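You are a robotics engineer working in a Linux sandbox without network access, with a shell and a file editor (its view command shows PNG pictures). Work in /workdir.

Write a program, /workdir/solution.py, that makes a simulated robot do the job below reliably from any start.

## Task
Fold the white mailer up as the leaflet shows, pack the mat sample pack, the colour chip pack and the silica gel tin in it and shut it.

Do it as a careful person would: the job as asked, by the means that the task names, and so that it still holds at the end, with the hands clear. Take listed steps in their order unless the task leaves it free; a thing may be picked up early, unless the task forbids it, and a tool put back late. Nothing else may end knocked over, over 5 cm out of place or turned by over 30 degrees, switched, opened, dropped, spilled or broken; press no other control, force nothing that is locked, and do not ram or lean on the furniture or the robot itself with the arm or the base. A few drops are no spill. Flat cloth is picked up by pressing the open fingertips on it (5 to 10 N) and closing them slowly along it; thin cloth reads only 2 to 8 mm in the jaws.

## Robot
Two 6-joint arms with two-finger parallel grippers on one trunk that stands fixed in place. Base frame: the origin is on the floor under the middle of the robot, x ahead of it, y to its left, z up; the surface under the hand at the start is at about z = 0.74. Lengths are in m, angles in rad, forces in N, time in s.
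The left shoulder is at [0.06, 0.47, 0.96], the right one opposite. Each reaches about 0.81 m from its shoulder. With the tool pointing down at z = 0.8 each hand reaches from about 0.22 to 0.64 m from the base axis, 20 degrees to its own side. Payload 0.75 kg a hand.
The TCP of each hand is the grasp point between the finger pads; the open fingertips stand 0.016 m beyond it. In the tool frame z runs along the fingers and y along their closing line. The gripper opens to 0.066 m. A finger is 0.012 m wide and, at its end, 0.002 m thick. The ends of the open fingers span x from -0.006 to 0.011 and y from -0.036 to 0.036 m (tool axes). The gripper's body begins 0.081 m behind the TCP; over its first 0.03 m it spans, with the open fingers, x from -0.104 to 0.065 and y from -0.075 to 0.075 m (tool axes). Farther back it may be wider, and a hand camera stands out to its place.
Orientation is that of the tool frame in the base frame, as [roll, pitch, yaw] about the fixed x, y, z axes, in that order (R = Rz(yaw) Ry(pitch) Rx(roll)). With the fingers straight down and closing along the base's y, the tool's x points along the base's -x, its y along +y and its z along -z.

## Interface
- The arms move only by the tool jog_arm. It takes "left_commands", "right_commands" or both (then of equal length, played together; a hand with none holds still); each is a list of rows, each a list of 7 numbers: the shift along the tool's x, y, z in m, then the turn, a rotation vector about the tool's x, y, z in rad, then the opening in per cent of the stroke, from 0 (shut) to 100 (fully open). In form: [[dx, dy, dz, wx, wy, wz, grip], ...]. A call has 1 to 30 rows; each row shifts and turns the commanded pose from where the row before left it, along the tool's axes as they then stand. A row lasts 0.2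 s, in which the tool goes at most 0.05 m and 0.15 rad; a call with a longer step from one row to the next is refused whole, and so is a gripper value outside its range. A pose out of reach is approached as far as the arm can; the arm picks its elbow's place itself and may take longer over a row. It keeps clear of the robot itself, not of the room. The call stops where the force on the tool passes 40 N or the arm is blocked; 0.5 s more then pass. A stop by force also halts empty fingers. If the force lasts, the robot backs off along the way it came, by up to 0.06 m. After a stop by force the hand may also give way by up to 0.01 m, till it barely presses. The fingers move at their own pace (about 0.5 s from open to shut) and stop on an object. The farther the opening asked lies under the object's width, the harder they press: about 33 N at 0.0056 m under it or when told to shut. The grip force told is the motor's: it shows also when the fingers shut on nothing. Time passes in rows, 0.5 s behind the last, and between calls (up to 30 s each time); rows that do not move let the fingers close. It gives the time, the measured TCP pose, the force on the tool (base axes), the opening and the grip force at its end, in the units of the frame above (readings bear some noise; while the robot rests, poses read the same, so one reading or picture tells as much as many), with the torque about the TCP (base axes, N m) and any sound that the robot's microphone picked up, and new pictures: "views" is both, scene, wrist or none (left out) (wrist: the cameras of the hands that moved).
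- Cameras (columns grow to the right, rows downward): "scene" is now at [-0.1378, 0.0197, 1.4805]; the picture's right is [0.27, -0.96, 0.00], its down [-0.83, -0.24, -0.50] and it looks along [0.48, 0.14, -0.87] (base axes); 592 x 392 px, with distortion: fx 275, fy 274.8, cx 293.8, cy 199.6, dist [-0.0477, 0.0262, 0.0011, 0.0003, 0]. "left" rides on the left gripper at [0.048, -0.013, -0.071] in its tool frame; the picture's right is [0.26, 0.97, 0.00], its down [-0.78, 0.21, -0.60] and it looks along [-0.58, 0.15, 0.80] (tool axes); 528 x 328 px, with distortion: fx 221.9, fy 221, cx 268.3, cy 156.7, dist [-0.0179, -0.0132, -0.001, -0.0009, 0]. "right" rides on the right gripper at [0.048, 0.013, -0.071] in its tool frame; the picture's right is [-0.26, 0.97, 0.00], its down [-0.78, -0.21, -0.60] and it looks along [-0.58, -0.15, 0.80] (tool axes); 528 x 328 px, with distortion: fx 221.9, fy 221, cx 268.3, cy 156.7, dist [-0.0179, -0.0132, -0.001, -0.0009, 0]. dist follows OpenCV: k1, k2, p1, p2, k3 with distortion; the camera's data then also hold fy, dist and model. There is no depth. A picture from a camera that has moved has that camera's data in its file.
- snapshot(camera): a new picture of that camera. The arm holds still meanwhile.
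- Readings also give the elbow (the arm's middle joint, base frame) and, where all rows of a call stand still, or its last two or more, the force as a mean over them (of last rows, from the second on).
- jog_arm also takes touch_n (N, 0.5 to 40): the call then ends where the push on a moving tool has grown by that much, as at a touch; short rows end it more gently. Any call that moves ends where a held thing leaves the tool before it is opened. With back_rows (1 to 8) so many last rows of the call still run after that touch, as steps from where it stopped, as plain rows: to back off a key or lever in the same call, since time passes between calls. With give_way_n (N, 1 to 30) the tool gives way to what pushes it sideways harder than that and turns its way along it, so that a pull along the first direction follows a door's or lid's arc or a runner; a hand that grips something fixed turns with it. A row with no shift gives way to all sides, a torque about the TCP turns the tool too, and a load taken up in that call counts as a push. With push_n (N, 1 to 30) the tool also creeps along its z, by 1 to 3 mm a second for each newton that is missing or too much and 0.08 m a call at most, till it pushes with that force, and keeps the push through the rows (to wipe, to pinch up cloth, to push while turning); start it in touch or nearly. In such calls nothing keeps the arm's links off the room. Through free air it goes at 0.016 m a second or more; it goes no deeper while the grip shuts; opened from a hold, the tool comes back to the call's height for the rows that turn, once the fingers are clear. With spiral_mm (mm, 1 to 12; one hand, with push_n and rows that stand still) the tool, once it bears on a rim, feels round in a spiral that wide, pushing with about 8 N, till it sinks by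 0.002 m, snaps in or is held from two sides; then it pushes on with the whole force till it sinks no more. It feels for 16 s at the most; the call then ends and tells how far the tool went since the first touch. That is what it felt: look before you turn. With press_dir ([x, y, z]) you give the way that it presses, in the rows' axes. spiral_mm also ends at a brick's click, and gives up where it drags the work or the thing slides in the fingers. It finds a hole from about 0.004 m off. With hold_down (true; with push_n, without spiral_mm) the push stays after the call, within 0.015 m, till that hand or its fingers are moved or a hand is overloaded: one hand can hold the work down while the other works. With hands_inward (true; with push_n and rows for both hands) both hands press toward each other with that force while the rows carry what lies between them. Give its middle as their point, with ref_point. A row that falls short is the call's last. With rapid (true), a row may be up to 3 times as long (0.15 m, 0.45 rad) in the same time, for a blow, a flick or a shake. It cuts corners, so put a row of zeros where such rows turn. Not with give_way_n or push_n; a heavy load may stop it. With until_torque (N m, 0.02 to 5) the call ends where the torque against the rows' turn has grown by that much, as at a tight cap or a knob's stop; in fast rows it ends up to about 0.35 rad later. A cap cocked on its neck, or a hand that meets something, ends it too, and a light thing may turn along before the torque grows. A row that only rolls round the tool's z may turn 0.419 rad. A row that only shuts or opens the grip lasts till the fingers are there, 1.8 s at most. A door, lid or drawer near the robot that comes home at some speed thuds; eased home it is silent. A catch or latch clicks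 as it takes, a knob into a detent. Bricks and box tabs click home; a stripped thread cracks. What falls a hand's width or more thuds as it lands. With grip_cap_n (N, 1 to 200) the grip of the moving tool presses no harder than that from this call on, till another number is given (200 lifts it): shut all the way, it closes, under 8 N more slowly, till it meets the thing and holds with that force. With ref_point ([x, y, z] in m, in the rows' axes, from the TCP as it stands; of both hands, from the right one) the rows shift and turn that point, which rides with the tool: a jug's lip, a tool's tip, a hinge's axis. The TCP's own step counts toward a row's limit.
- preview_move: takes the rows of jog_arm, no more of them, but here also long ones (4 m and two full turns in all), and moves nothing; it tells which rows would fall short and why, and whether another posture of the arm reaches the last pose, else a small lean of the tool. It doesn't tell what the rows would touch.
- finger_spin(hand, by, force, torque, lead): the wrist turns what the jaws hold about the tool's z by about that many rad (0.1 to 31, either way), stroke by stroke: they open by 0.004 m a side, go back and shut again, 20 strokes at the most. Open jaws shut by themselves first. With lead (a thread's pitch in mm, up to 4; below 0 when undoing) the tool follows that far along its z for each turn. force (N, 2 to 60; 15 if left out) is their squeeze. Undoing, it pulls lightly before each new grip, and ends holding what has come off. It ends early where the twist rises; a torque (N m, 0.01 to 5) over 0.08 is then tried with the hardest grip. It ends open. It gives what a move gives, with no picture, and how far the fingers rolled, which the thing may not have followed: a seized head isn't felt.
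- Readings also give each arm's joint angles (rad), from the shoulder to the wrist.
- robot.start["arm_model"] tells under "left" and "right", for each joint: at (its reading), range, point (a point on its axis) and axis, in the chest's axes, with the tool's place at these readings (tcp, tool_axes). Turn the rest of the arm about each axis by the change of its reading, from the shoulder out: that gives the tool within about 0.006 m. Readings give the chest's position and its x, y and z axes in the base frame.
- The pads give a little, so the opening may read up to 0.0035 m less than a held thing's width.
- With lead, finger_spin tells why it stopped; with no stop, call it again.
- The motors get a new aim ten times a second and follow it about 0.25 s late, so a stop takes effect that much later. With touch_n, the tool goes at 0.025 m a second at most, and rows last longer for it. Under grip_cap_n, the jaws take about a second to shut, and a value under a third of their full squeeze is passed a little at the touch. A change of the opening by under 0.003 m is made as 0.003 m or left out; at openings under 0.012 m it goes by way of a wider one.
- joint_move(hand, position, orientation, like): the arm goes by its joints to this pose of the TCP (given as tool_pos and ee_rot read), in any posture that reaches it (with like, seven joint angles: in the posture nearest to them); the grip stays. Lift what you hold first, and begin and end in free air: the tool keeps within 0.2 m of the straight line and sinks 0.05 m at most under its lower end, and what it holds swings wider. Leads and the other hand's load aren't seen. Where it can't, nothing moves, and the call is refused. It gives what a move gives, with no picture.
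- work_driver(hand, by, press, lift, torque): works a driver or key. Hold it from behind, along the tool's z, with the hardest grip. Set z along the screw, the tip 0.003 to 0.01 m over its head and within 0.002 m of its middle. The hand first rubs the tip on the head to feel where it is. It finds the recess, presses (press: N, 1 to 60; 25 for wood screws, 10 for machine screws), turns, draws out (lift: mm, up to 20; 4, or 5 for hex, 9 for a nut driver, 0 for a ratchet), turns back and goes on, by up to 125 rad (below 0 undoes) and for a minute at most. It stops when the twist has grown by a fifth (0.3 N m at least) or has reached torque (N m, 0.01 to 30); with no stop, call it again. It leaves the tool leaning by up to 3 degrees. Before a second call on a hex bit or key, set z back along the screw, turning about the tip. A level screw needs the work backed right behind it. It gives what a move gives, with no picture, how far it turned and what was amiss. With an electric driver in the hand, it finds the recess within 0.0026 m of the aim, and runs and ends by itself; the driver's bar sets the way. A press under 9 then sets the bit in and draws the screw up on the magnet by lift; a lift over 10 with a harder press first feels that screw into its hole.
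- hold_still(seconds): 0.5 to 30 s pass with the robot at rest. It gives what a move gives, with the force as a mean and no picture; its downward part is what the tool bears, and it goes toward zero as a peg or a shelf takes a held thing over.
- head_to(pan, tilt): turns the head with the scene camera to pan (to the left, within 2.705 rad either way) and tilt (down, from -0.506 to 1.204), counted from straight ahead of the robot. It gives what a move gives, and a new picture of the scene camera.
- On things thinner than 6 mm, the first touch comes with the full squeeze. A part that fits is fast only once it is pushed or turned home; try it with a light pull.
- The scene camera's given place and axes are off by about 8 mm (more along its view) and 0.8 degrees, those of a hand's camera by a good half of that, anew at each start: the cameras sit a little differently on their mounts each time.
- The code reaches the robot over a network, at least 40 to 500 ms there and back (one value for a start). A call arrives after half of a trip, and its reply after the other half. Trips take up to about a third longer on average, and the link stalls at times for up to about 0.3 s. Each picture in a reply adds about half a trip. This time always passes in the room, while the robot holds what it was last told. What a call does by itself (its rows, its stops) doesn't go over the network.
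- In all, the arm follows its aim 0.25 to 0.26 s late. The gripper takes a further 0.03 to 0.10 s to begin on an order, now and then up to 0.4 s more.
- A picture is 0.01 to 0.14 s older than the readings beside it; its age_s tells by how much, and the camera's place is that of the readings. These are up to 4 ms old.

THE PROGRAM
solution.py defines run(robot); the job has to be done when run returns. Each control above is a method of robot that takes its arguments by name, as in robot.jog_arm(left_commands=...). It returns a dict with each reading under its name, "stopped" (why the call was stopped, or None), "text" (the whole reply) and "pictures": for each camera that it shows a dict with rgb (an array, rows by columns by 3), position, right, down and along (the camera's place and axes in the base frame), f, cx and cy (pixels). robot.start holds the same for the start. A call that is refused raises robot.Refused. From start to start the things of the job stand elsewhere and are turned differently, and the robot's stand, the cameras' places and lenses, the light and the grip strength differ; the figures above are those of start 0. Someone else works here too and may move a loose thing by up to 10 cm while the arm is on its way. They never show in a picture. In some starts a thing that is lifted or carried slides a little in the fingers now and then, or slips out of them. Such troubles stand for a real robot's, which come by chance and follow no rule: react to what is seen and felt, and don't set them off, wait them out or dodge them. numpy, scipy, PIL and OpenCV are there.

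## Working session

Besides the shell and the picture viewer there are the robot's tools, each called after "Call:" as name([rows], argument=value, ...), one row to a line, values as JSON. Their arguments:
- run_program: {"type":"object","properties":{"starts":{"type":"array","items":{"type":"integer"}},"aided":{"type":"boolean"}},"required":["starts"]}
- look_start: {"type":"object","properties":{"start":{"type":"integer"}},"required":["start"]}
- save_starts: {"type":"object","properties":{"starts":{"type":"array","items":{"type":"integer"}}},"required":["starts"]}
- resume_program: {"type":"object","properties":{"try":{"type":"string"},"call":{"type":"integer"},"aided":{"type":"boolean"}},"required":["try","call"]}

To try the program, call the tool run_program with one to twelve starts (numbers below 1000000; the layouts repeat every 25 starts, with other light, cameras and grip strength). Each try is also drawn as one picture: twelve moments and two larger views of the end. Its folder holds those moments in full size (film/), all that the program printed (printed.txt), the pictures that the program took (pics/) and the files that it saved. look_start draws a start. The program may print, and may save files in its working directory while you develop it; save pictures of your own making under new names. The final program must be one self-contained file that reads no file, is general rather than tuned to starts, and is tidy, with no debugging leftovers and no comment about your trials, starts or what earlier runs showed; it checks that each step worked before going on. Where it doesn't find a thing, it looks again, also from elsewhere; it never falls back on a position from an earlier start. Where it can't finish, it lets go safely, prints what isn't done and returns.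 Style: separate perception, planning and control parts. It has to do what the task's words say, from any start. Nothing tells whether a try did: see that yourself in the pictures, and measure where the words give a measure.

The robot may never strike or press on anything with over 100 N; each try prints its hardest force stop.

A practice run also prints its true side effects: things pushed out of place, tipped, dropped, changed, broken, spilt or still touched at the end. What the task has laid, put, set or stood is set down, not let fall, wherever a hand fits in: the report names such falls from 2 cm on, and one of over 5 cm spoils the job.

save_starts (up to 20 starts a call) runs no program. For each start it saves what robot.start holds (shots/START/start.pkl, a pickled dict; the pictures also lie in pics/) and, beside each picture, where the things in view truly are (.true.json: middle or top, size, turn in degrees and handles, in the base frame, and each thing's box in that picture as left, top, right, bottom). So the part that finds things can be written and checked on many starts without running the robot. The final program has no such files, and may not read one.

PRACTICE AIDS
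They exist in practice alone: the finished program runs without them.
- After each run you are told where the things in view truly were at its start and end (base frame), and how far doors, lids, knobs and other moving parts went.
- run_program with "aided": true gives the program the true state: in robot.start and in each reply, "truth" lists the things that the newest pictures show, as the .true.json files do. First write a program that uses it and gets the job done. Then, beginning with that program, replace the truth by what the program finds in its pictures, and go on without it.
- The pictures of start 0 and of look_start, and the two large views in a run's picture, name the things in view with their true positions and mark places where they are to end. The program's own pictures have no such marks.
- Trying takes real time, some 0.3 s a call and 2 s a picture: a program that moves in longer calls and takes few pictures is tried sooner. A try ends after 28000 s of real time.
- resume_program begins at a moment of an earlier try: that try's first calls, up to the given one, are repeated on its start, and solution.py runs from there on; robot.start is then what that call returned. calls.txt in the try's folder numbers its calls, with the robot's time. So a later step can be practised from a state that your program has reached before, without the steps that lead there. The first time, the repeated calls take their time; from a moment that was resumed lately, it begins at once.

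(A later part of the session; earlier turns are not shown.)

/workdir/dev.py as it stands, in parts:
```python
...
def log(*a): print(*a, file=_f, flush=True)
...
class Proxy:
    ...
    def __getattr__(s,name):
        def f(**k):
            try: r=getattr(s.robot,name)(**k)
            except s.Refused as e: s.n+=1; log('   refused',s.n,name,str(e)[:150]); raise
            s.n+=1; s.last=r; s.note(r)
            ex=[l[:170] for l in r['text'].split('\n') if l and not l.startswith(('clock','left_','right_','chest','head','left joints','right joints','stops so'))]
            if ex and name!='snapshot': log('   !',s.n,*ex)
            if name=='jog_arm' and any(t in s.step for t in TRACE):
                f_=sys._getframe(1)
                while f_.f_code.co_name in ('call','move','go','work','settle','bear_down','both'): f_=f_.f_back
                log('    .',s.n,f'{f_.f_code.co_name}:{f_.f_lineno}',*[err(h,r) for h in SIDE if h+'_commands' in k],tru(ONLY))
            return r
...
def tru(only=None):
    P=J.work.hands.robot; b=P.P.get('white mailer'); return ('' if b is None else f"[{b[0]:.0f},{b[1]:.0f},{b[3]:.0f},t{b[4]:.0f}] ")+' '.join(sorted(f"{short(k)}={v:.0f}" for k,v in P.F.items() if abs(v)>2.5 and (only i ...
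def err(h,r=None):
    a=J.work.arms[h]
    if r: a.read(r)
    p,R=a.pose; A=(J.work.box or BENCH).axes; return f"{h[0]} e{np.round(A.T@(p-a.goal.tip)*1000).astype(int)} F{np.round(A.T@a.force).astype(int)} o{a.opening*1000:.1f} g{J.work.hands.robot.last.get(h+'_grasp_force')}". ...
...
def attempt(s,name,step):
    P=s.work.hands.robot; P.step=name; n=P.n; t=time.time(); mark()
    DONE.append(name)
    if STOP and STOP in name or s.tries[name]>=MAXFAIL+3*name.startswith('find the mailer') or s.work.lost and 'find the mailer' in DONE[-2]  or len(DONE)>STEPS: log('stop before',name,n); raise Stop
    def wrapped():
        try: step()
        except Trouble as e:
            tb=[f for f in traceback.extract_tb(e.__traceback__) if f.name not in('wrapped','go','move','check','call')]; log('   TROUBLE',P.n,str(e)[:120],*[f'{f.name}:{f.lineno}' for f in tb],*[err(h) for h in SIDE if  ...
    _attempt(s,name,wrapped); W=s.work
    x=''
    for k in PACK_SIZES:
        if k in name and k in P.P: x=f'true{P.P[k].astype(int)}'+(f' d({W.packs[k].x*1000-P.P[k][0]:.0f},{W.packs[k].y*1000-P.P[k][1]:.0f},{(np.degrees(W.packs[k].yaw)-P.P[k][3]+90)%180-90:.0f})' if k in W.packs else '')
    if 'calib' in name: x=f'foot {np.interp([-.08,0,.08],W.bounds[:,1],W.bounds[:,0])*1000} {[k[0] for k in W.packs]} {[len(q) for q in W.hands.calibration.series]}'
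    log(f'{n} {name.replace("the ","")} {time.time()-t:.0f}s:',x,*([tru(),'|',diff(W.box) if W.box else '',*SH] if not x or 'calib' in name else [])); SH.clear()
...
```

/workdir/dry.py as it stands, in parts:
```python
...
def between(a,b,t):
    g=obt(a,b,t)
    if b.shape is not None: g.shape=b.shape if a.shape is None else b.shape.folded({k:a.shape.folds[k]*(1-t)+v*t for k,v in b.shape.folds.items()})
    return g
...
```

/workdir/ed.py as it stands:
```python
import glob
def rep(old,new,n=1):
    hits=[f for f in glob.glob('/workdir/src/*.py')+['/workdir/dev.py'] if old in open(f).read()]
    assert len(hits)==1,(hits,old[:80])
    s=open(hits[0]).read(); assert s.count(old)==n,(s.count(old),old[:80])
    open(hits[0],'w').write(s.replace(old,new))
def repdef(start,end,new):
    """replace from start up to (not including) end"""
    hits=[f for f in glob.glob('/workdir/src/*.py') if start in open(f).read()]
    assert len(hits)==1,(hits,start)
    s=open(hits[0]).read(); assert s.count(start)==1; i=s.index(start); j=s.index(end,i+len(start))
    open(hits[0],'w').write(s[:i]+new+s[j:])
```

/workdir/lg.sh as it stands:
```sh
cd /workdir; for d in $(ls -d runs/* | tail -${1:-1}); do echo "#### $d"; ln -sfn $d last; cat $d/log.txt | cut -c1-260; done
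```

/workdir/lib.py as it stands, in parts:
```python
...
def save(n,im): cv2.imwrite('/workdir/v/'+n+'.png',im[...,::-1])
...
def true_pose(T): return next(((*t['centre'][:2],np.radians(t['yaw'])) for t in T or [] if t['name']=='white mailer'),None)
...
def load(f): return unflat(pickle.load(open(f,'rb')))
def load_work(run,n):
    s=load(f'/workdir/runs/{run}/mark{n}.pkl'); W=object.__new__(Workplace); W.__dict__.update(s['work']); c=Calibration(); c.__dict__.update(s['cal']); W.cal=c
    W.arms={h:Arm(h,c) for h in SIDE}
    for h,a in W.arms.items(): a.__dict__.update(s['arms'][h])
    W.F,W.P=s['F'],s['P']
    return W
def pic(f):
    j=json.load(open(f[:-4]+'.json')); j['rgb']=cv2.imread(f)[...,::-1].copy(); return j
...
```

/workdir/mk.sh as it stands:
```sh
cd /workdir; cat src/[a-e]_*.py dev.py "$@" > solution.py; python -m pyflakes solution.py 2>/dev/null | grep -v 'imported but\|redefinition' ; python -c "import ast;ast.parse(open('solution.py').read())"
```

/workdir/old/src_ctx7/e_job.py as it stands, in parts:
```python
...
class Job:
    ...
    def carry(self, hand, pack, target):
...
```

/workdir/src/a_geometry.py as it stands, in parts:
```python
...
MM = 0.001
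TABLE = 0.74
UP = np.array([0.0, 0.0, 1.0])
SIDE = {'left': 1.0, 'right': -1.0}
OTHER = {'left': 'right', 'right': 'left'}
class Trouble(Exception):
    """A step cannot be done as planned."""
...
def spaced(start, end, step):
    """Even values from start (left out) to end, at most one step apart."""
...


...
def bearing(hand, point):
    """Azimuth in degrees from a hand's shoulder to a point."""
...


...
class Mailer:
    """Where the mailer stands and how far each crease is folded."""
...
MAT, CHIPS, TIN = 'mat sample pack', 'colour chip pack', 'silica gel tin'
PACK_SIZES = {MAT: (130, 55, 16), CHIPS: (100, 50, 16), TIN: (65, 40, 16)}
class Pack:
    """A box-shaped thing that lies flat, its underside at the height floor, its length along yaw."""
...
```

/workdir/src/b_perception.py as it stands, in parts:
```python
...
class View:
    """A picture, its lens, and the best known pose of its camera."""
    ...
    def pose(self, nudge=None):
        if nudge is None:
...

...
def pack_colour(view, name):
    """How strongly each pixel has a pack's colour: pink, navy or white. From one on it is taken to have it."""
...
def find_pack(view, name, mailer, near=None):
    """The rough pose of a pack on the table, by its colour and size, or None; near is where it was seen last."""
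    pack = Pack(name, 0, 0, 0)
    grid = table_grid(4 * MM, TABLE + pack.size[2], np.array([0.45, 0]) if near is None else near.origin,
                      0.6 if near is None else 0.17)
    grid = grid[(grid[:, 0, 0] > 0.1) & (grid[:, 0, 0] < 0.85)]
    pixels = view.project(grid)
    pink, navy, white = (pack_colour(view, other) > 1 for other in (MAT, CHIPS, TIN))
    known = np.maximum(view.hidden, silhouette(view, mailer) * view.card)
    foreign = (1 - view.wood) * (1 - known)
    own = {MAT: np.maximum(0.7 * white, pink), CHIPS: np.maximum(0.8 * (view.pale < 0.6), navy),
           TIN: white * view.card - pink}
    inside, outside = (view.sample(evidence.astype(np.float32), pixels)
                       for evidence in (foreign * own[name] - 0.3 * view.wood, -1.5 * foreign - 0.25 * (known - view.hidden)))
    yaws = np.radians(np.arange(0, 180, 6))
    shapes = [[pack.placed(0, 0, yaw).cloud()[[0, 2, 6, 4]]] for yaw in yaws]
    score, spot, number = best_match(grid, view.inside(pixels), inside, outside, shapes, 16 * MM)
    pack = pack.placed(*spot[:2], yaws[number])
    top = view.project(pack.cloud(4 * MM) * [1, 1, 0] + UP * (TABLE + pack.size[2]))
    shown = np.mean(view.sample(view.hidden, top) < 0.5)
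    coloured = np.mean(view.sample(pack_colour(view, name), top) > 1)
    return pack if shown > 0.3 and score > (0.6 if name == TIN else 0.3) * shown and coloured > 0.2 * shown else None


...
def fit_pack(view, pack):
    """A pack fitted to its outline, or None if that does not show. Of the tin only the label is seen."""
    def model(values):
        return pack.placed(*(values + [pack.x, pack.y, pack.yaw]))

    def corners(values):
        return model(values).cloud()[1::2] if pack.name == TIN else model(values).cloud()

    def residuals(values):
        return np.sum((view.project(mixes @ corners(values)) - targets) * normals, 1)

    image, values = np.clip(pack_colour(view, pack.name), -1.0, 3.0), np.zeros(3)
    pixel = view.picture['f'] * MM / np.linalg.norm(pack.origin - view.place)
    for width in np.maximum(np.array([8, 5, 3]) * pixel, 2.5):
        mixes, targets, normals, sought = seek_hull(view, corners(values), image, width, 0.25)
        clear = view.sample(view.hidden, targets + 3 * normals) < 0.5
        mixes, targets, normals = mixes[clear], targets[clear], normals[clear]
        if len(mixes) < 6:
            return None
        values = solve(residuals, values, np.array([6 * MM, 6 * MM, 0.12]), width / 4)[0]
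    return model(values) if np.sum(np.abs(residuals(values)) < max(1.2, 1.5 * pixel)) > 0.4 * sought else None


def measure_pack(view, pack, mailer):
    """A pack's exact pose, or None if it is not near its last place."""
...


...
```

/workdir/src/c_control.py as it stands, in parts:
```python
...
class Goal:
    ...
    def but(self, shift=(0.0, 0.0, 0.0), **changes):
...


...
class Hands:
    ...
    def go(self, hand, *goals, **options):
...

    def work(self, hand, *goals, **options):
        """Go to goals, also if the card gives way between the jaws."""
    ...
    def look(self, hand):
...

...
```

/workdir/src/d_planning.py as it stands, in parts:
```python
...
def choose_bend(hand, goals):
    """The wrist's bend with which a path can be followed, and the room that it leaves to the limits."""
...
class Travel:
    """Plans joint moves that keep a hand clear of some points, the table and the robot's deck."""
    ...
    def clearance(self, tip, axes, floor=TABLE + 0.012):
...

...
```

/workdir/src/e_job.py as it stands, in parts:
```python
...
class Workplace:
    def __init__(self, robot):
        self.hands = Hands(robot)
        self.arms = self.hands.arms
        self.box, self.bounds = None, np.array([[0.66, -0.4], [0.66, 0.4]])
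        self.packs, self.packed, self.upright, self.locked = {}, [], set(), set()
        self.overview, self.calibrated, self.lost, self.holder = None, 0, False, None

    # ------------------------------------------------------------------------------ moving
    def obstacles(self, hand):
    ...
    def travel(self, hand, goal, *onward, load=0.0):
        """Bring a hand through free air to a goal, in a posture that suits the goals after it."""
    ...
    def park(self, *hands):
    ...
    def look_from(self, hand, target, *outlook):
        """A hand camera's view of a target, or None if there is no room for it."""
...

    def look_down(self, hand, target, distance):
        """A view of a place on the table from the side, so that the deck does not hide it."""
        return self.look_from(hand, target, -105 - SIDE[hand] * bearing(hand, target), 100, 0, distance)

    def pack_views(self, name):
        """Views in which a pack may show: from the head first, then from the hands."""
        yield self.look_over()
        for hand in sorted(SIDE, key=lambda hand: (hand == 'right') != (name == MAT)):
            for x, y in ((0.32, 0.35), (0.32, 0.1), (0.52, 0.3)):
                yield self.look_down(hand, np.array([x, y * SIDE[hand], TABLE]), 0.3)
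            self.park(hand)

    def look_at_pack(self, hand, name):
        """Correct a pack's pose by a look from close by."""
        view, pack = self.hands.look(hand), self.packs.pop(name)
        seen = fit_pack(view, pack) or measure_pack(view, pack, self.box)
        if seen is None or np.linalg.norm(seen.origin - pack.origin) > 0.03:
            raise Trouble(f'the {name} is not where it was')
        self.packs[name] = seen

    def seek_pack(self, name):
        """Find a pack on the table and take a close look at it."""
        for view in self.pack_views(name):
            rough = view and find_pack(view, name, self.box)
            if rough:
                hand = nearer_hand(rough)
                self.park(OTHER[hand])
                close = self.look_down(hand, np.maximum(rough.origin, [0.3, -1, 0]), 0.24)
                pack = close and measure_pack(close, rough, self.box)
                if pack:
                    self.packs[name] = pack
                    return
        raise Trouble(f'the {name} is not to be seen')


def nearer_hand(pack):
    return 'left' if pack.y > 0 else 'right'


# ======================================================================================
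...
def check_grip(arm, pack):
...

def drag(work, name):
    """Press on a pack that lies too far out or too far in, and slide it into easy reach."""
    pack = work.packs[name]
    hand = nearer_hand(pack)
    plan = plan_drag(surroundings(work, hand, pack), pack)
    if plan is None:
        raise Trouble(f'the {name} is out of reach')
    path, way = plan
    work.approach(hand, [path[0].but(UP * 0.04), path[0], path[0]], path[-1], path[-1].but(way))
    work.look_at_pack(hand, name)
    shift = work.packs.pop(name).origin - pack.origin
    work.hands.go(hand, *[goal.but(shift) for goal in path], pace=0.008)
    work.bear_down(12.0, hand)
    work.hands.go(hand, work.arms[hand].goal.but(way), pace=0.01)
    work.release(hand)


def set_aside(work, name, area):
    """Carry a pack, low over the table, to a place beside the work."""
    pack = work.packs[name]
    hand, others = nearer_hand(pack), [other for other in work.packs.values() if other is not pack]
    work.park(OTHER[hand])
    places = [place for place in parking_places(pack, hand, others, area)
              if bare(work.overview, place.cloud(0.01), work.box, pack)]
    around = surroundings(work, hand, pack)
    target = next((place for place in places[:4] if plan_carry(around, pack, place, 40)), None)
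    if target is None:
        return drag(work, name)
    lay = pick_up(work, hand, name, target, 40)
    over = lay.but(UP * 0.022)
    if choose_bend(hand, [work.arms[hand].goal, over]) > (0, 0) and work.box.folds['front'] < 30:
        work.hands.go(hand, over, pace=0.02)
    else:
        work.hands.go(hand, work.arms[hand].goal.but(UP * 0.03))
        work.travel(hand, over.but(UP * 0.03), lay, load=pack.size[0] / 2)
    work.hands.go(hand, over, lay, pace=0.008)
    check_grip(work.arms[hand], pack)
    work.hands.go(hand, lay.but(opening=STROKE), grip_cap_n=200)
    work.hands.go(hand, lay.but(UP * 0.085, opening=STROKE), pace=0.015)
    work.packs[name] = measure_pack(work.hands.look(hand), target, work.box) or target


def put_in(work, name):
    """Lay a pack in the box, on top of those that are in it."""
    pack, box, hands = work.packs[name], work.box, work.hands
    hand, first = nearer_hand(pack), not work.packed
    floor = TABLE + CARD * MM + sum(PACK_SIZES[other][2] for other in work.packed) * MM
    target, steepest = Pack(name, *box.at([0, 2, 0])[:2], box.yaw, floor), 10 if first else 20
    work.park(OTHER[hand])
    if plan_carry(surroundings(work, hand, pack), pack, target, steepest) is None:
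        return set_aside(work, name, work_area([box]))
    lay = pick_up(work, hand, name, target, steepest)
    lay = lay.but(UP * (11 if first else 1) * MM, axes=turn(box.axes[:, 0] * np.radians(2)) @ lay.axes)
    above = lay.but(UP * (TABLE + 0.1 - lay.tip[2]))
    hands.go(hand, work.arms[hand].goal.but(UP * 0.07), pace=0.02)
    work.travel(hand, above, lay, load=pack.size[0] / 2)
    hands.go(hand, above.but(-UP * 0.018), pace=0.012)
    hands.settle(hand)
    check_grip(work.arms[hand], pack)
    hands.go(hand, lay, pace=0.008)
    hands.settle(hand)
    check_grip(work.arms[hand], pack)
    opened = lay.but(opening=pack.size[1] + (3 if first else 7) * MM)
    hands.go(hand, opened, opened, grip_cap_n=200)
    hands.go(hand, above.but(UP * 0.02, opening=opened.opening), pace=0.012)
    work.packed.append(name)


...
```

```bash
cd /workdir && cat > t.py <<'E'
from ed import *
rep('''def drag(work, name):''','''def carry(work, hand, pack, over):
    """Take a pack to a goal, low over the table if the wrist can follow that way and nothing stands in it."""
    start, around = work.arms[hand].goal, Travel(hand, pack.size[1], work.obstacles(hand), pack.size[0] / 2)
    way = [between(start, over, share) for share in spaced(0, 1, 0.1)]
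    if choose_bend(hand, [start, over]) < (0, 0) or choose_bend(hand, [start, over])[1] < 0 or min(
            around.clearance(goal.tip, goal.axes, 0) for goal in way) < 4 * MM:
        work.hands.go(hand, start.but(UP * 0.03))
        work.travel(hand, over.but(UP * 0.03), over, load=pack.size[0] / 2)
    work.hands.go(hand, over, pace=0.02)
    check_grip(work.arms[hand], pack)


def drag(work, name):''')
rep("if choose_bend(hand, [start, over]) < (0, 0) or choose_bend(hand, [start, over])[1] < 0 or min(\n            around.clearance(goal.tip, goal.axes, 0) for goal in way) < 4 * MM:",
    "if min(choose_bend(hand, [start, over])) < 0 or min(around.clearance(g.tip, g.axes, 0) for g in way) < 3 * MM:")
rep('''    over = lay.but(UP * 0.022)
    if choose_bend(hand, [work.arms[hand].goal, over]) > (0, 0) and work.box.folds['front'] < 30:
        work.hands.go(hand, over, pace=0.02)
    else:
        work.hands.go(hand, work.arms[hand].goal.but(UP * 0.03))
        work.travel(hand, over.but(UP * 0.03), lay, load=pack.size[0] / 2)
    work.hands.go(hand, over, lay, pace=0.008)
''','''    carry(work, hand, pack, lay.but(UP * 0.022))
    work.hands.go(hand, lay, pace=0.008)
''')
rep('''    above = lay.but(UP * (TABLE + 0.1 - lay.tip[2]))
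    hands.go(hand, work.arms[hand].goal.but(UP * 0.07), pace=0.02)
    work.travel(hand, above, lay, load=pack.size[0] / 2)
    hands.go(hand, above.but(-UP * 0.018), pace=0.012)
''','''    above = lay.but(UP * (TABLE + 0.095 - lay.tip[2]))
    beside = above.but(-SIDE[hand] * box.axes[:, 0] * (0.135 + pack.size[0] / 2))
    carry(work, hand, pack, beside.but(-UP * 0.065))
    hands.go(hand, beside, above, above.but(-UP * 0.015), pace=0.025)
''')
rep("hands.go(hand, above.but(UP * 0.02, opening=opened.opening), pace=0.012)","hands.go(hand, above.but(UP * 0.025, opening=opened.opening), pace=0.012)")
rep("""                log('    .',s.n,f'{f_.f_code.co_name}:{f_.f_lineno}',*[err(h,r) for h in SIDE if h+'_commands' in k],tru(ONLY))""",
"""                log('    .',s.n,f'{f_.f_code.co_name}:{f_.f_lineno}',*[err(h,r) for h in SIDE if h+'_commands' in k],*([s.P[n].astype(int) for n in PACK_SIZES if n in s.step and n in s.P] or [tru(ONLY)]))""")
E
python t.py; cat > exp.py <<'E'
RESUME=('084_start5',658); TRACE=('pack the',); ONLY=('lid','wing','tuck'); MAXFAIL=2
E
sh mk.sh exp.py
```

```text
(no output)
```

Call:
resume_program(try="084_start5", call=658, aided=true)

```text
start 5: the program ran to its end; ended at 1586 s after 93 calls; force stops 0; side effects: none; picture: runs/085_start5/film.png
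truly, at the start (base frame, m): white mailer middle [0.268, 0.029, 0.741], turned -99.0 degrees; mat sample pack middle [0.519, -0.276, 0.748], turned 151.0 degrees; white mailer inside top [0.272, 0.029, 0.743], turned -99.0 degrees; colour chip pack middle [0.528, 0.235, 0.748], turned 35.0 degrees; silica gel tin middle [0.358, 0.313, 0.748], turned -143.0 degrees; white mailer right back ear middle [0.33, -0.1, 0.741], turned to 0.0 degrees (shut 90.0, open 0.0); white mailer back wall middle [0.35, 0.016, 0.741], turned to -0.0 degrees (shut 90.0, open 0.0); white mailer right lid wing middle [0.413, -0.104, 0.741], turned to 0.0 degrees (shut 90.0, open 0.0); white mailer lid middle [0.43, 0.004, 0.741], turned to -0.0 degrees (shut 90.0, open 0.0); white mailer right outer wall middle [0.248, -0.098, 0.741], turned to -0.0 degrees (shut 90.0, open 0.0); white mailer left back ear middle [0.367, 0.133, 0.741], turned to 0.0 degrees (shut 90.0, open 0.0); white mailer left inner wall middle [0.298, 0.223, 0.741], turned to 0.0 degrees (shut 90.0, open 0.0); white mailer left wall top middle [0.293, 0.19, 0.741], turned to 0.0 degrees (shut 90.0, open 0.0); white mailer right wall top middle [0.242, -0.132, 0.741], turned to 0.0 degrees (shut 90.0, open 0.0); white mailer left outer wall middle [0.288, 0.157, 0.741], turned to -0.0 degrees (shut 90.0, open 0.0); white mailer left lid wing middle [0.447, 0.112, 0.741], turned to 0.0 degrees (shut 90.0, open 0.0)
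truly, at the end (base frame, m): white mailer middle [0.42, 0.002, 0.741], turned -88.0 degrees; mat sample pack middle [0.422, -0.003, 0.751], turned 93.0 degrees; white mailer inside top [0.424, 0.002, 0.743], turned -88.0 degrees; colour chip pack middle [0.336, 0.372, 0.748], turned -180.0 degrees; silica gel tin middle [0.491, 0.372, 0.748], turned 2.0 degrees; white mailer left wall top middle [0.417, 0.097, 0.803], turned to 81.4 degrees (shut 90.0, open 0.0); white mailer right wall top middle [0.422, -0.093, 0.803], turned to 81.1 degrees (shut 90.0, open 0.0); white mailer left front ear middle [0.387, 0.096, 0.771], turned to 89.5 degrees (shut 90.0, open 0.0); white mailer right front ear middle [0.393, -0.094, 0.771], turned to 89.5 degrees (shut 90.0, open 0.0); white mailer left inner wall middle [0.417, 0.094, 0.774], turned to 97.8 degrees (shut 90.0, open 0.0); white mailer front wall middle [0.367, 0.001, 0.772], turned to 89.0 degrees (shut 90.0, open 0.0); white mailer left outer wall middle [0.416, 0.101, 0.772], turned to 89.6 degrees (shut 90.0, open 0.0); white mailer right inner wall middle [0.422, -0.089, 0.774], turned to 98.1 degrees (shut 90.0, open 0.0); white mailer right outer wall middle [0.423, -0.096, 0.772], turned to 89.6 degrees (shut 90.0, open 0.0); white mailer left lid wing middle [0.5, 0.114, 0.843], turned to 0.1 degrees (shut 90.0, open 0.0); white mailer right lid wing middle [0.505, -0.104, 0.845], turned to 6.0 degrees (shut 90.0, open 0.0)
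truly, parts that move: white mailer right back ear turns from 90 (shut) to 0 (open) degrees: 0 at the start, 0 to 89.8 on the way, 89.5 at the end; white mailer back wall turns from 90 (shut) to 0 (open) degrees: -0 at the start, -0 to 89.2 on the way, 88.8 at the end; white mailer right lid wing turns from 90 (shut) to 0 (open) degrees: 0 at the start, 0 to 6.1 on the way, 6 at the end; white mailer lid turns from 90 (shut) to 0 (open) degrees: -0 at the start, -61.8 to 0.8 on the way, -35.6 at the end; white mailer right outer wall turns from 90 (shut) to 0 (open) degrees: -0 at the start, -0 to 90.3 on the way, 89.6 at the end; white mailer left back ear turns from 90 (shut) to 0 (open) degrees: 0 at the start, 0 to 89.9 on the way, 89.5 at the end; white mailer left inner wall turns from 90 (shut) to 0 (open) degrees: 0 at the start, 0 to 108.3 on the way, 97.8 at the end; white mailer left wall top turns from 90 (shut) to 0 (open) degrees: 0 at the start, 0 to 98.2 on the way, 81.4 at the end
Could not pack the colour chip pack: a move ended early: stopped in row 3 (left hand): the held thing left the tool; the commanded pose is now the measured one.
Could not find the colour chip pack again: the colour chip pack is not to be seen.
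Could not find the colour chip pack again: the colour chip pack is not to be seen.
```

```bash
cd /workdir && sh lg.sh 1 | grep -v 'hold:\|look_from\|release:\|let_go:'
```

```text
#### runs/085_start5
    . 661 pick_up:1800 l e[0 0 1] F[-1 -2 1] o66.0 g0.1 [ 335  371  748 -178    0]
    . 663 pick_up:1800 l e[1 0 1] F[0 0 3] o66.0 g0.1 [ 335  371  748 -178    0]
    . 665 pick_up:1802 l e[0 0 1] F[0 -1 2] o66.0 g0.3 [ 335  371  748 -178    0]
    . 666 pick_up:1804 l e[0 0 1] F[0 0 1] o66.0 g0.0 [ 335  371  748 -178    0]
    . 667 pick_up:1805 l e[1 1 0] F[0 3 5] o49.0 g26.3 [ 335  371  748 -178    0]
   ! 668 stopped in row 3 (left hand): the held thing left the tool; the commanded pose is now the measured one
    . 668 pick_up:1809 l e[0 -1 1] F[0 -1 0] o8.9 g0.1 [ 336  372  748 -180    0]
   TROUBLE 668 a move ended early: stopped in row 3 (left hand): the held thing left the tool; the commanded pose is now the measured o put_in:1875 pick_up:1809 l e[0 0 0] F[0 -1 0] o8.9 g0.1 r e[1 -1 -1] F[1 0 0] o58.1 g0.0 [420,2,-88,t0] B=89 F=89 lid=-36 w+
658 pack colour chip pack 7s: true[ 336  372  748 -180    0]
672 find mailer again 7s:  [420,2,-88,t0] B=89 F=89 lid=-36 w+=6 | d(1,-2,-0) i+:93 i-:93 529/987
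   TROUBLE 704 the colour chip pack is not to be seen seek_pack:1767 l e[1 -1 0] F[-3 -1 1] o66.0 gNone r e[0 0 0] F[-1 3 0] o66.0 gNone [420,2,-88,t0] B=89 F=89 lid=-36 w+=6
681 find colour chip pack again 17s: true[ 336  372  748 -180    0]
708 find mailer again 9s:  [420,2,-88,t0] B=89 F=89 lid=-36 w+=6 | d(2,-2,-0) i+:93 i-:93 524/952
   TROUBLE 739 the colour chip pack is not to be seen seek_pack:1767 l e[1 -1 1] F[-3 -3 0] o66.0 gNone r e[0 0 0] F[-1 3 0] o66.0 gNone [420,2,-88,t0] B=89 F=89 lid=-36 w+=6
716 find colour chip pack again 17s: true[ 336  372  748 -180    0]
743 find mailer again 8s:  [420,2,-88,t0] B=89 F=89 lid=-36 w+=6 | d(2,-2,-0) i+:93 i-:93 534/949
stop before find the colour chip pack again 751
calls 751 time 64 cpu 19
```

```bash
cd /workdir && ls runs/085_start5/pics | grep png | tr '\n' ' '; cat mont.py | head -20; cat > t.py <<'E'
from lib import *
W=load_work('085_start5',681)
fs=sorted(glob.glob('runs/085_start5/pics/*.png'))
sc=[f for f in fs if 'scene' in f]; print(sc)
v=View(pic(sc[-1]),*W.overview.pose())
p=find_pack(v,CHIPS,W.box); print(p and (p.x,p.y,p.yaw), v.white)
E
python t.py
```

```text
729_left.png 731_left.png 741_left.png 743_left.png 746_right.png 748_right.png 751_scene.png 753_left.png 755_left.png 757_left.png 759_left.png 761_left.png 764_right.png 766_right.png 768_right.png 771_left.png 777_left.png 779_left.png 781_right.png 783_right.png 786_scene.png 788_left.png 790_left.png 792_left.png 794_left.png 796_left.png 799_right.png 801_right.png 803_right.png 806_left.png 812_left.png 814_left.png 816_right.png 818_right.png import sys,glob
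from PIL import Image, ImageDraw
# mont.py out cols scale files...
out,cols,sc=sys.argv[1],int(sys.argv[2]),float(sys.argv[3])
fs=sys.argv[4:]
ims=[Image.open(f).convert('RGB') for f in fs]
w=int(max(i.width for i in ims)*sc);h=int(max(i.height for i in ims)*sc)
W=Image.new('RGB',(w*cols,h*((len(ims)+cols-1)//cols)))
for j,(f,i) in enumerate(zip(fs,ims)):
    i=i.resize((int(i.width*sc),int(i.height*sc)),Image.LANCZOS)
    ImageDraw.Draw(i).text((3,3),f.split('/')[-1][:-4],fill=(255,255,0))
    W.paste(i,((j%cols)*w,(j//cols)*h))
W.save(out)
['runs/085_start5/pics/751_scene.png', 'runs/085_start5/pics/786_scene.png']
(np.float64(0.33400000000000046), np.float64(0.3640000000000009), np.float64(0.10471975511965978)) 181.47641
```

```bash
cd /workdir && P=runs/085_start5/pics; python mont.py v/m.png 2 1.2 $P/751_scene.png $P/753_left.png $P/755_left.png $P/729_left.png; cat > t.py <<'E'
from lib import *
W=load_work('085_start5',681)
print(json.load(open('runs/085_start5/pics/753_left.json')).keys())
for f in ('753_left','755_left'):
  v=View(pic(f'runs/085_start5/pics/{f}.png')); r=Pack(CHIPS,.334,.364,.1)
  p=find_pack(v,CHIPS,W.box,r); print(p and (p.x,p.y,p.yaw), v.white, fit_pack(v,p or r))
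E
python t.py
```

```text
dict_keys(['position', 'right', 'down', 'along', 'f', 'cx', 'cy', 'fy', 'dist', 'model', 'age_s'])
None 190.0 <lib.Pack object at 0x7f9103fff5c0>
(np.float64(0.5000000000000003), np.float64(0.3780000000000001), np.float64(0.0)) 179.62688 None
```

View /workdir/v/m.png

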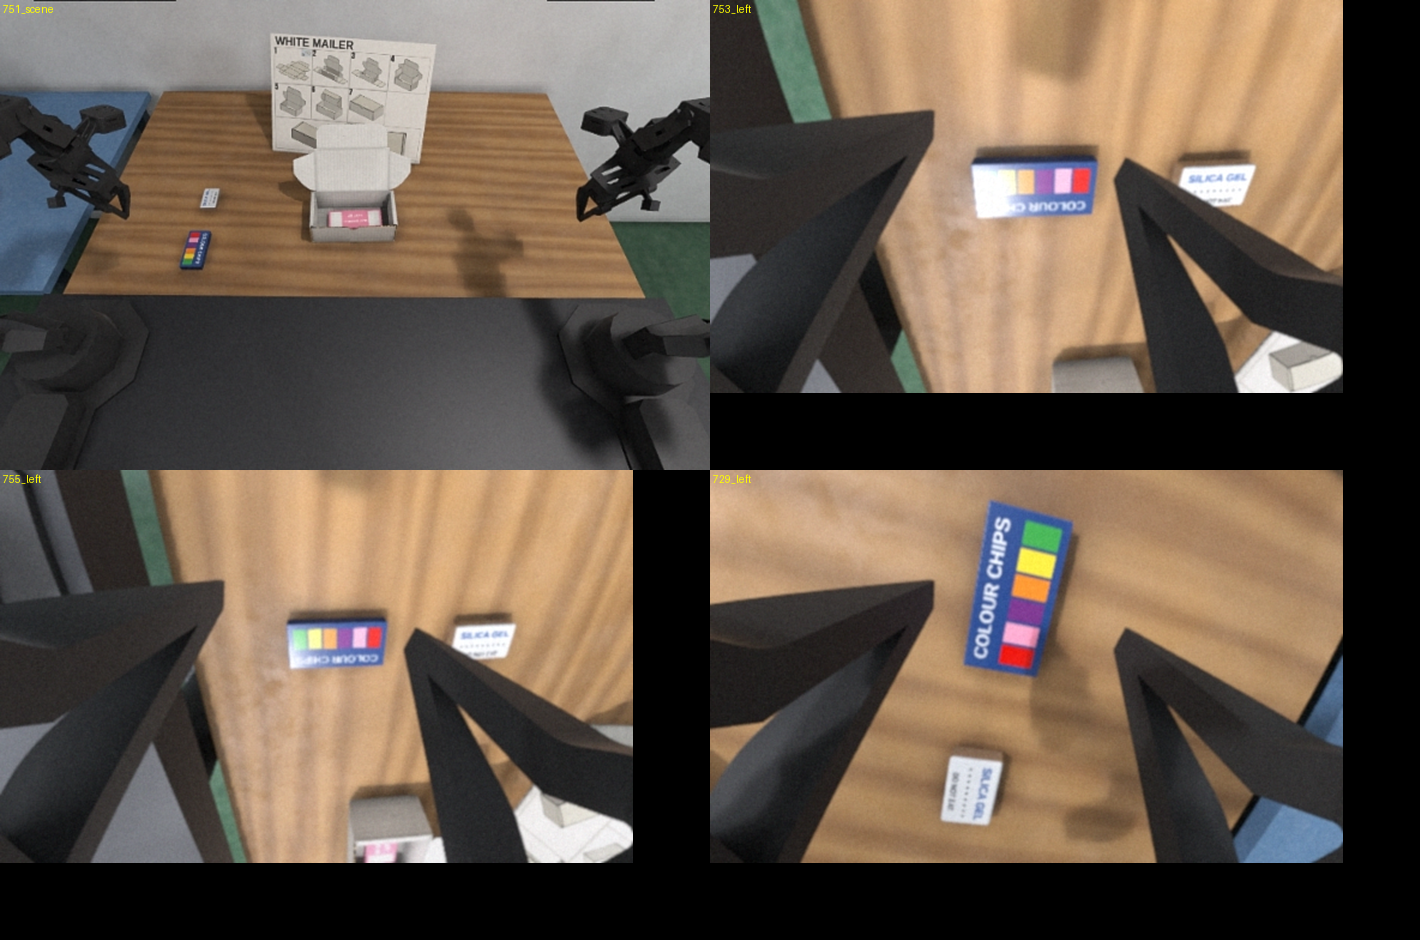

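```bash
cd /workdir && ls; cat > t.py <<'E'
from lib import *
W=load_work('085_start5',681)
ims=[]
for f in ('753_left','755_left'):
  v=View(pic(f'runs/085_start5/pics/{f}.png'))
  navy=pack_colour(v,CHIPS)>1
  im=np.dstack([v.wood*200+v.hidden*50,v.card*200,navy*255+v.hidden*0]).astype(np.uint8); im[v.hidden>0]=60
  ims.append(im)
save('m',np.hstack(ims))
E
python t.py
```

```text
dev.py
dr.sh
dry.py
ed.py
exp.py
exp2.py
exp_main.py
hand.py
last
layouts.pkl
lg.sh
lib.py
mk.sh
mont.py
old
pics
runs
search.py
shots
solution.py
src
start0
stiff2.pkl
t.py
t1.py
v
```

View /workdir/v/m.png

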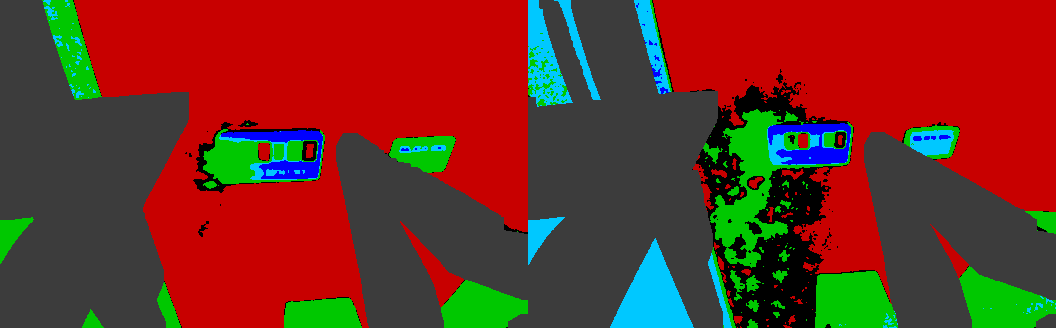

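```bash
cd /workdir && cat > t.py <<'E'
from ed import *
rep("""CHIPS: np.maximum(0.8 * (view.pale < 0.6), navy),""","""CHIPS: np.maximum(0.8 * (np.abs(view.pale - 0.85) > 0.25), navy),""")
rep("""    image, values = np.clip(pack_colour(view, pack.name), -1.0, 3.0), np.zeros(3)
""","""    glare = 5 * (view.pale - 0.55) * (pack.floor == TABLE) - 4 * (pack.floor > TABLE)
    image, values = np.clip(np.maximum(pack_colour(view, pack.name), glare), -1.0, 3.0), np.zeros(3)
""")
repdef("    def look_down(self, hand, target, distance):","    def pack_views",'''    def look_down(self, hand, target, distance, azimuth=105, elevation=100):
        """A view of a place on the table from the side, so that the deck does not hide it."""
        return self.look_from(hand, target, -azimuth - SIDE[hand] * bearing(hand, target), elevation, 0, distance)

''')
repdef("    def look_at_pack(self, hand, name):","def nearer_hand",'''    def look_at_pack(self, hand, name):
        """Correct a pack's pose by a look from close by. One just measured is trusted if glare hides it now."""
        view, pack = self.hands.look(hand), self.packs.pop(name)
        seen = fit_pack(view, pack) or measure_pack(view, pack, self.box)
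        if seen and np.linalg.norm(seen.origin - pack.origin) < 0.03:
            self.packs[name] = seen
        elif not seen and pack is self.just_measured:
            self.packs[name] = pack
        else:
            raise Trouble(f'the {name} is not where it was')

    def seek_pack(self, name):
        """Find a pack on the table and take a close look at it, from another side if need be."""
        for view in self.pack_views(name):
            rough = view and find_pack(view, name, self.box)
            for outlook in ((105, 100), (60, 80), (10, 85)) if rough else ():
                hand = nearer_hand(rough)
                self.park(OTHER[hand])
                close = self.look_down(hand, np.maximum(rough.origin, [0.3, -1, 0]), 0.24, *outlook)
                pack = close and measure_pack(close, rough, self.box)
                if pack:
                    self.packs[name] = self.just_measured = pack
                    return
        raise Trouble(f'the {name} is not to be seen')


''')
rep("""        self.overview, self.calibrated, self.lost, self.holder = None, 0, False, None
""","""        self.overview, self.calibrated, self.lost = None, 0, False
        self.holder = self.just_measured = None
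""")
rep("or s.work.lost and 'find the mailer' in DONE[-2] ","or s.work.lost and len(DONE)>1 and 'find the mailer' in DONE[-2] ")
E
python t.py; cat > t.py <<'E'
from lib import *
W=load_work('085_start5',681)
for f in ('753_left','755_left','729_left'):
  v=View(pic(f'runs/085_start5/pics/{f}.png')); r=Pack(CHIPS,.334,.364,.1)
  p=find_pack(v,CHIPS,W.box,r); q=p and fit_pack(v,p); print(p and (p.x,p.y,p.yaw), q and (q.x,q.y,q.yaw))
# regression on the first head pictures
for n in range(25):
    s=pickle.load(open(f'shots/{n}/start.pkl','rb')); T=json.load(open(glob.glob(f'shots/{n}/pics/*scene.true.json')[0])); T=T if isinstance(T,list) else T.get('things',T)
    tp=true_pose(T); v=View(s['pictures']['scene']); 
    if tp is None: continue
    out=[]
    for t in T:
        if t['name']==CHIPS:
            p=find_pack(v,CHIPS,Mailer(*tp)); out.append(p and round(1000*np.hypot(p.x-t['centre'][0],p.y-t['centre'][1])))
    print(n,out,end='; ')
E
python t.py; cat > exp.py <<'E'
RESUME=('085_start5',681); TRACE=('pack the',); ONLY=('lid','wing','tuck'); MAXFAIL=3
E
sh mk.sh exp.py
```

```text
None None
(np.float64(0.5000000000000003), np.float64(0.3780000000000001), np.float64(0.0)) None
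(np.float64(0.3360000000000002), np.float64(0.3740000000000001), np.float64(0.0)) (np.float64(0.33409659701791605), np.float64(0.37310977155018393), np.float64(-0.00022763251448610418))
0 [6]; 1 [19]; 2 [None]; 3 [21]; 4 [19]; 5 [7]; 6 [19]; 7 [None]; 8 [13]; 9 [29]; 10 [20]; 11 [9]; 12 [None]; 13 [29]; 14 [15]; 15 [4]; 16 [9]; 17 [None]; 18 [25]; 19 [17]; 20 [20]; 21 [None]; 22 [348]; 23 [5]; 24 [8]; 
```

Call:
resume_program(try="085_start5", call=681, aided=true)

```text
start 5: the program ran to its end; ended at 1987 s after 197 calls; force stops 0; side effects: none; picture: runs/086_start5/film.png
truly, at the start (base frame, m): white mailer middle [0.268, 0.029, 0.741], turned -99.0 degrees; mat sample pack middle [0.519, -0.276, 0.748], turned 151.0 degrees; white mailer inside top [0.272, 0.029, 0.743], turned -99.0 degrees; colour chip pack middle [0.528, 0.235, 0.748], turned 35.0 degrees; silica gel tin middle [0.358, 0.313, 0.748], turned -143.0 degrees; white mailer right back ear middle [0.33, -0.1, 0.741], turned to 0.0 degrees (shut 90.0, open 0.0); white mailer back wall middle [0.35, 0.016, 0.741], turned to -0.0 degrees (shut 90.0, open 0.0); white mailer right lid wing middle [0.413, -0.104, 0.741], turned to 0.0 degrees (shut 90.0, open 0.0); white mailer lid middle [0.43, 0.004, 0.741], turned to -0.0 degrees (shut 90.0, open 0.0); white mailer right outer wall middle [0.248, -0.098, 0.741], turned to -0.0 degrees (shut 90.0, open 0.0); white mailer left back ear middle [0.367, 0.133, 0.741], turned to 0.0 degrees (shut 90.0, open 0.0); white mailer left inner wall middle [0.298, 0.223, 0.741], turned to 0.0 degrees (shut 90.0, open 0.0); white mailer left wall top middle [0.293, 0.19, 0.741], turned to 0.0 degrees (shut 90.0, open 0.0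); white mailer right wall top middle [0.242, -0.132, 0.741], turned to 0.0 degrees (shut 90.0, open 0.0); white mailer left outer wall middle [0.288, 0.157, 0.741], turned to -0.0 degrees (shut 90.0, open 0.0); white mailer left lid wing middle [0.447, 0.112, 0.741], turned to 0.0 degrees (shut 90.0, open 0.0)
truly, at the end (base frame, m): white mailer right wall top middle [0.427, -0.1, 0.803], turned to 81.3 degrees (shut 90.0, open 0.0); white mailer left wall top middle [0.417, 0.09, 0.803], turned to 82.4 degrees (shut 90.0, open 0.0); white mailer right outer wall middle [0.427, -0.103, 0.772], turned to 89.6 degrees (shut 90.0, open 0.0); white mailer right inner wall middle [0.427, -0.096, 0.774], turned to 97.9 degrees (shut 90.0, open 0.0); white mailer left outer wall middle [0.417, 0.094, 0.772], turned to 89.6 degrees (shut 90.0, open 0.0); white mailer left inner wall middle [0.418, 0.087, 0.773], turned to 96.9 degrees (shut 90.0, open 0.0); white mailer left lid wing middle [0.419, 0.083, 0.778], turned to 89.0 degrees (shut 90.0, open 0.0)
truly, parts that move: white mailer right back ear turns from 90 (shut) to 0 (open) degrees: 0 at the start, 0 to 89.5 on the way, 89.5 at the end; white mailer back wall turns from 90 (shut) to 0 (open) degrees: -0 at the start, -0 to 91.3 on the way, 91.2 at the end; white mailer right lid wing turns from 90 (shut) to 0 (open) degrees: 0 at the start, 0 to 96.3 on the way, 89 at the end; white mailer lid turns from 90 (shut) to 0 (open) degrees: -0 at the start, -36.3 to 91.4 on the way, 91.4 at the end; white mailer right outer wall turns from 90 (shut) to 0 (open) degrees: -0 at the start, -0 to 89.6 on the way, 89.6 at the end; white mailer left back ear turns from 90 (shut) to 0 (open) degrees: 0 at the start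, 0 to 0 on the way, 0 at the end; white mailer left inner wall turns from 90 (shut) to 0 (open) degrees: 0 at the start, 0 to 98.3 on the way, 96.9 at the end; white mailer left wall top turns from 90 (shut) to 0 (open) degrees: 0 at the start, 0 to 82.4 on the way, 82.4 at the end
```

```bash
cd /workdir && sh lg.sh 1 | grep -v 'hold:\|look_from\|release:\|let_go:'
```

```text
#### runs/086_start5
681 find colour chip pack again 3s: true[ 339  370  748 -178    0] d(3,-2,-1)
    . 688 pick_up:1805 l e[0 0 0] F[-2 -3 0] o66.0 g0.2 [ 339  370  748 -178    0]
    . 690 pick_up:1805 l e[0 0 1] F[0 1 1] o66.0 g0.1 [ 339  370  748 -178    0]
    . 692 pick_up:1807 l e[0 1 1] F[1 1 1] o66.0 g0.0 [ 339  370  748 -178    0]
    . 693 pick_up:1808 l e[0 0 0] F[1 0 2] o66.0 g0.0 [ 339  370  748 -178    0]
    . 694 pick_up:1809 l e[-1 0 0] F[1 0 1] o66.0 g0.1 [ 339  370  748 -178    0]
    . 695 pick_up:1810 l e[-1 -1 -1] F[1 0 3] o49.2 g25.5 [ 339  372  748 -178    0]
    . 696 pick_up:1814 l e[-1 -3 -1] F[1 2 -2] o49.2 g25.0 [ 337  372  770 -178    1]
    . 697 carry:1830 l e[-1 -2 0] F[-1 -2 0] o49.2 g25.2 [415 188 771 -88   2]
    . 698 put_in:1885 l e[0 -3 -1] F[-1 0 1] o49.2 g25.8 [421   3 821 -88   2]
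    . 699 put_in:1886 l e[0 -3 -3] F[-3 -3 1] o49.2 g25.6 [421   3 819 -88   2]
    . 700 put_in:1886 l e[-1 -1 -3] F[-1 -2 0] o49.2 g25.1 [422   4 819 -88   2]
    . 701 put_in:1886 l e[0 -1 -2] F[-3 -3 0] o49.2 g24.9 [423   3 820 -88   2]
    . 702 put_in:1888 l e[2 2 6] F[0 1 1] o49.2 g25.5 [426   1 775 -88   2]
    . 703 put_in:1889 l e[1 1 1] F[-1 -1 1] o49.2 g25.5 [425   2 770 -88   2]
    . 704 put_in:1889 l e[-1 2 -1] F[1 0 1] o49.2 g25.3 [426   4 769 -88   2]
    . 705 put_in:1889 l e[-1 0 -1] F[-2 0 0] o49.2 g25.2 [424   4 768 -88   2]
    . 706 put_in:1892 l e[-1 -1 -1] F[-2 0 1] o57.1 g0.1 [424   4 767 -88   0]
    . 707 put_in:1893 l e[0 -2 -2] F[0 0 -2] o57.1 g0.1 [424   5 767 -88   0]
686 pack colour chip pack 12s: true[424   5 767 -88   0]
    . 710 pick_up:1805 l e[0 0 1] F[0 -4 0] o66.0 g0.1 [491 372 748   2   0]
    . 713 pick_up:1805 l e[0 -1 1] F[0 1 1] o66.0 g0.0 [491 372 748   2   0]
    . 715 pick_up:1807 l e[0 0 0] F[0 1 2] o66.0 g0.1 [491 372 748   2   0]
    . 716 pick_up:1809 l e[0 -1 0] F[0 -1 2] o66.0 g0.0 [491 372 748   2   0]
    . 717 pick_up:1810 l e[0 0 -1] F[0 0 1] o38.9 g26.0 [491 371 748   2   0]
    . 718 pick_up:1814 l e[1 -2 -1] F[1 2 -4] o38.9 g25.5 [489 371 770   2   0]
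    . 719 carry:1830 l e[0 0 0] F[-3 -3 1] o38.9 g26.0 [417 170 771 -88   2]
    . 720 put_in:1885 l e[-2 -4 -3] F[-4 -3 0] o38.9 g25.9 [419   5 818 -88   2]
    . 721 put_in:1886 l e[1 -1 -2] F[-2 -3 1] o38.9 g25.5 [422   3 819 -88   2]
    . 722 put_in:1886 l e[1 0 -1] F[-4 -2 0] o38.9 g25.7 [424   3 820 -88   2]
    . 723 put_in:1886 l e[0 1 0] F[-2 -2 -1] o38.9 g25.4 [424   3 821 -88   2]
    . 724 put_in:1888 l e[2 2 6] F[1 1 2] o38.9 g25.2 [426   2 791 -87   2]
    . 725 put_in:1889 l e[0 1 1] F[0 0 1] o38.9 g25.0 [425   3 786 -87   2]
    . 726 put_in:1889 l e[-1 1 -1] F[-1 -1 0] o38.9 g26.0 [424   4 784 -87   2]
    . 727 put_in:1889 l e[-2 0 -1] F[-4 -3 1] o38.9 g25.6 [423   5 784 -87   2]
    . 728 put_in:1892 l e[-2 0 -1] F[-1 -1 0] o46.8 g0.1 [424   5 783 -87   0]
    . 729 put_in:1893 l e[-1 1 -1] F[1 0 -2] o46.8 g0.1 [424   5 783 -87   0]
707 pack silica gel tin 12s: true[424   5 783 -87   0]
729 set lid upright 41s:  [422,1,-88,t0] B=90 F=89 w+=6 | d(1,-3,-0) i+:93 522/961
755 turn wings in 53s:  [422,-1,-88,t0] B=90 F=90 lid=36 w+=87 w-=87 | d(3,-2,-0) i+:93 512/914
785 bend tuck flap 40s:  [422,-1,-87,t0] B=91 F=90 lid=40 tuck=55 w+=88 w-=88 | d(2,-2,-1) i+:93 571/887
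813 shut lid 40s:  [422,-3,-87,t0] B=90 F=89 lid=69 tuck=103 w+=88 w-=88 | d(1,-2,-0) i+:93 507/734
838 shut lid 44s:  [422,-4,-87,t0] B=91 F=89 lid=89 tuck=90 w+=89 w-=89 | d(2,-2,-0) i+:93 527/803
862 press lid home 23s:  [422,-5,-87,t0] B=91 F=89 lid=91 tuck=88 w+=89 w-=89 | d(2,-1,-1) i+:93 384/530
END None
final [422,-5,-87,t0] B=91 F=89 lid=91 tuck=88 w+=89 w-=89 [425.  -9. 751.  94.   0.] [426.  -2. 767. -87.   0.] [426.  -1. 783. -86.   0.]
calls 878 time 276 cpu 40
```

View /workdir/runs/086_start5/film.png

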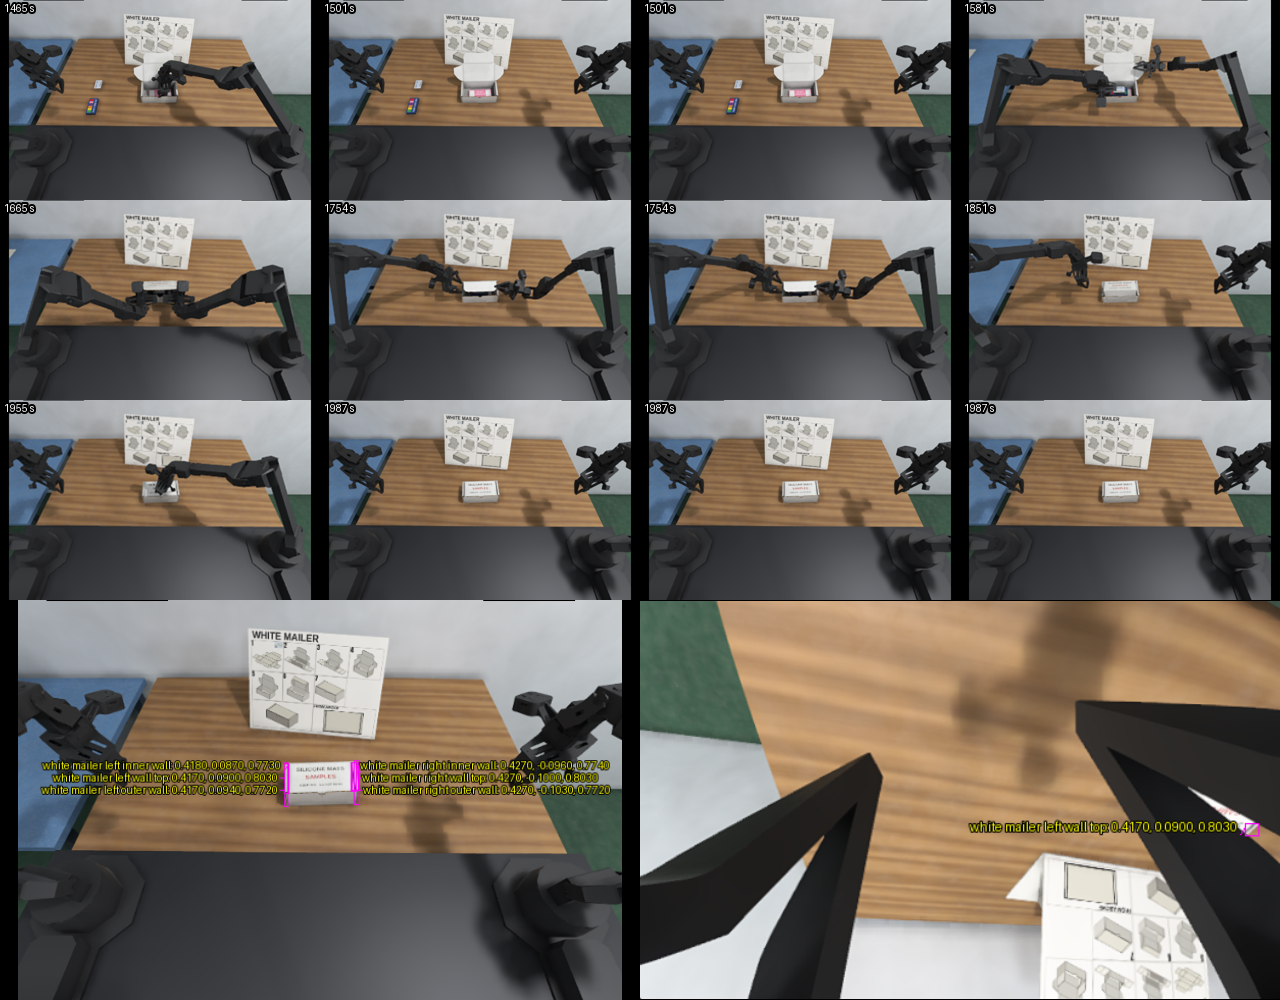

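```bash
cd /workdir
mkdir -p old/v1 && cp src/*.py old/v1/ && cat > exp.py <<'E'
MAXFAIL=4
E
sh mk.sh exp.py
```

```text
(no output)
```

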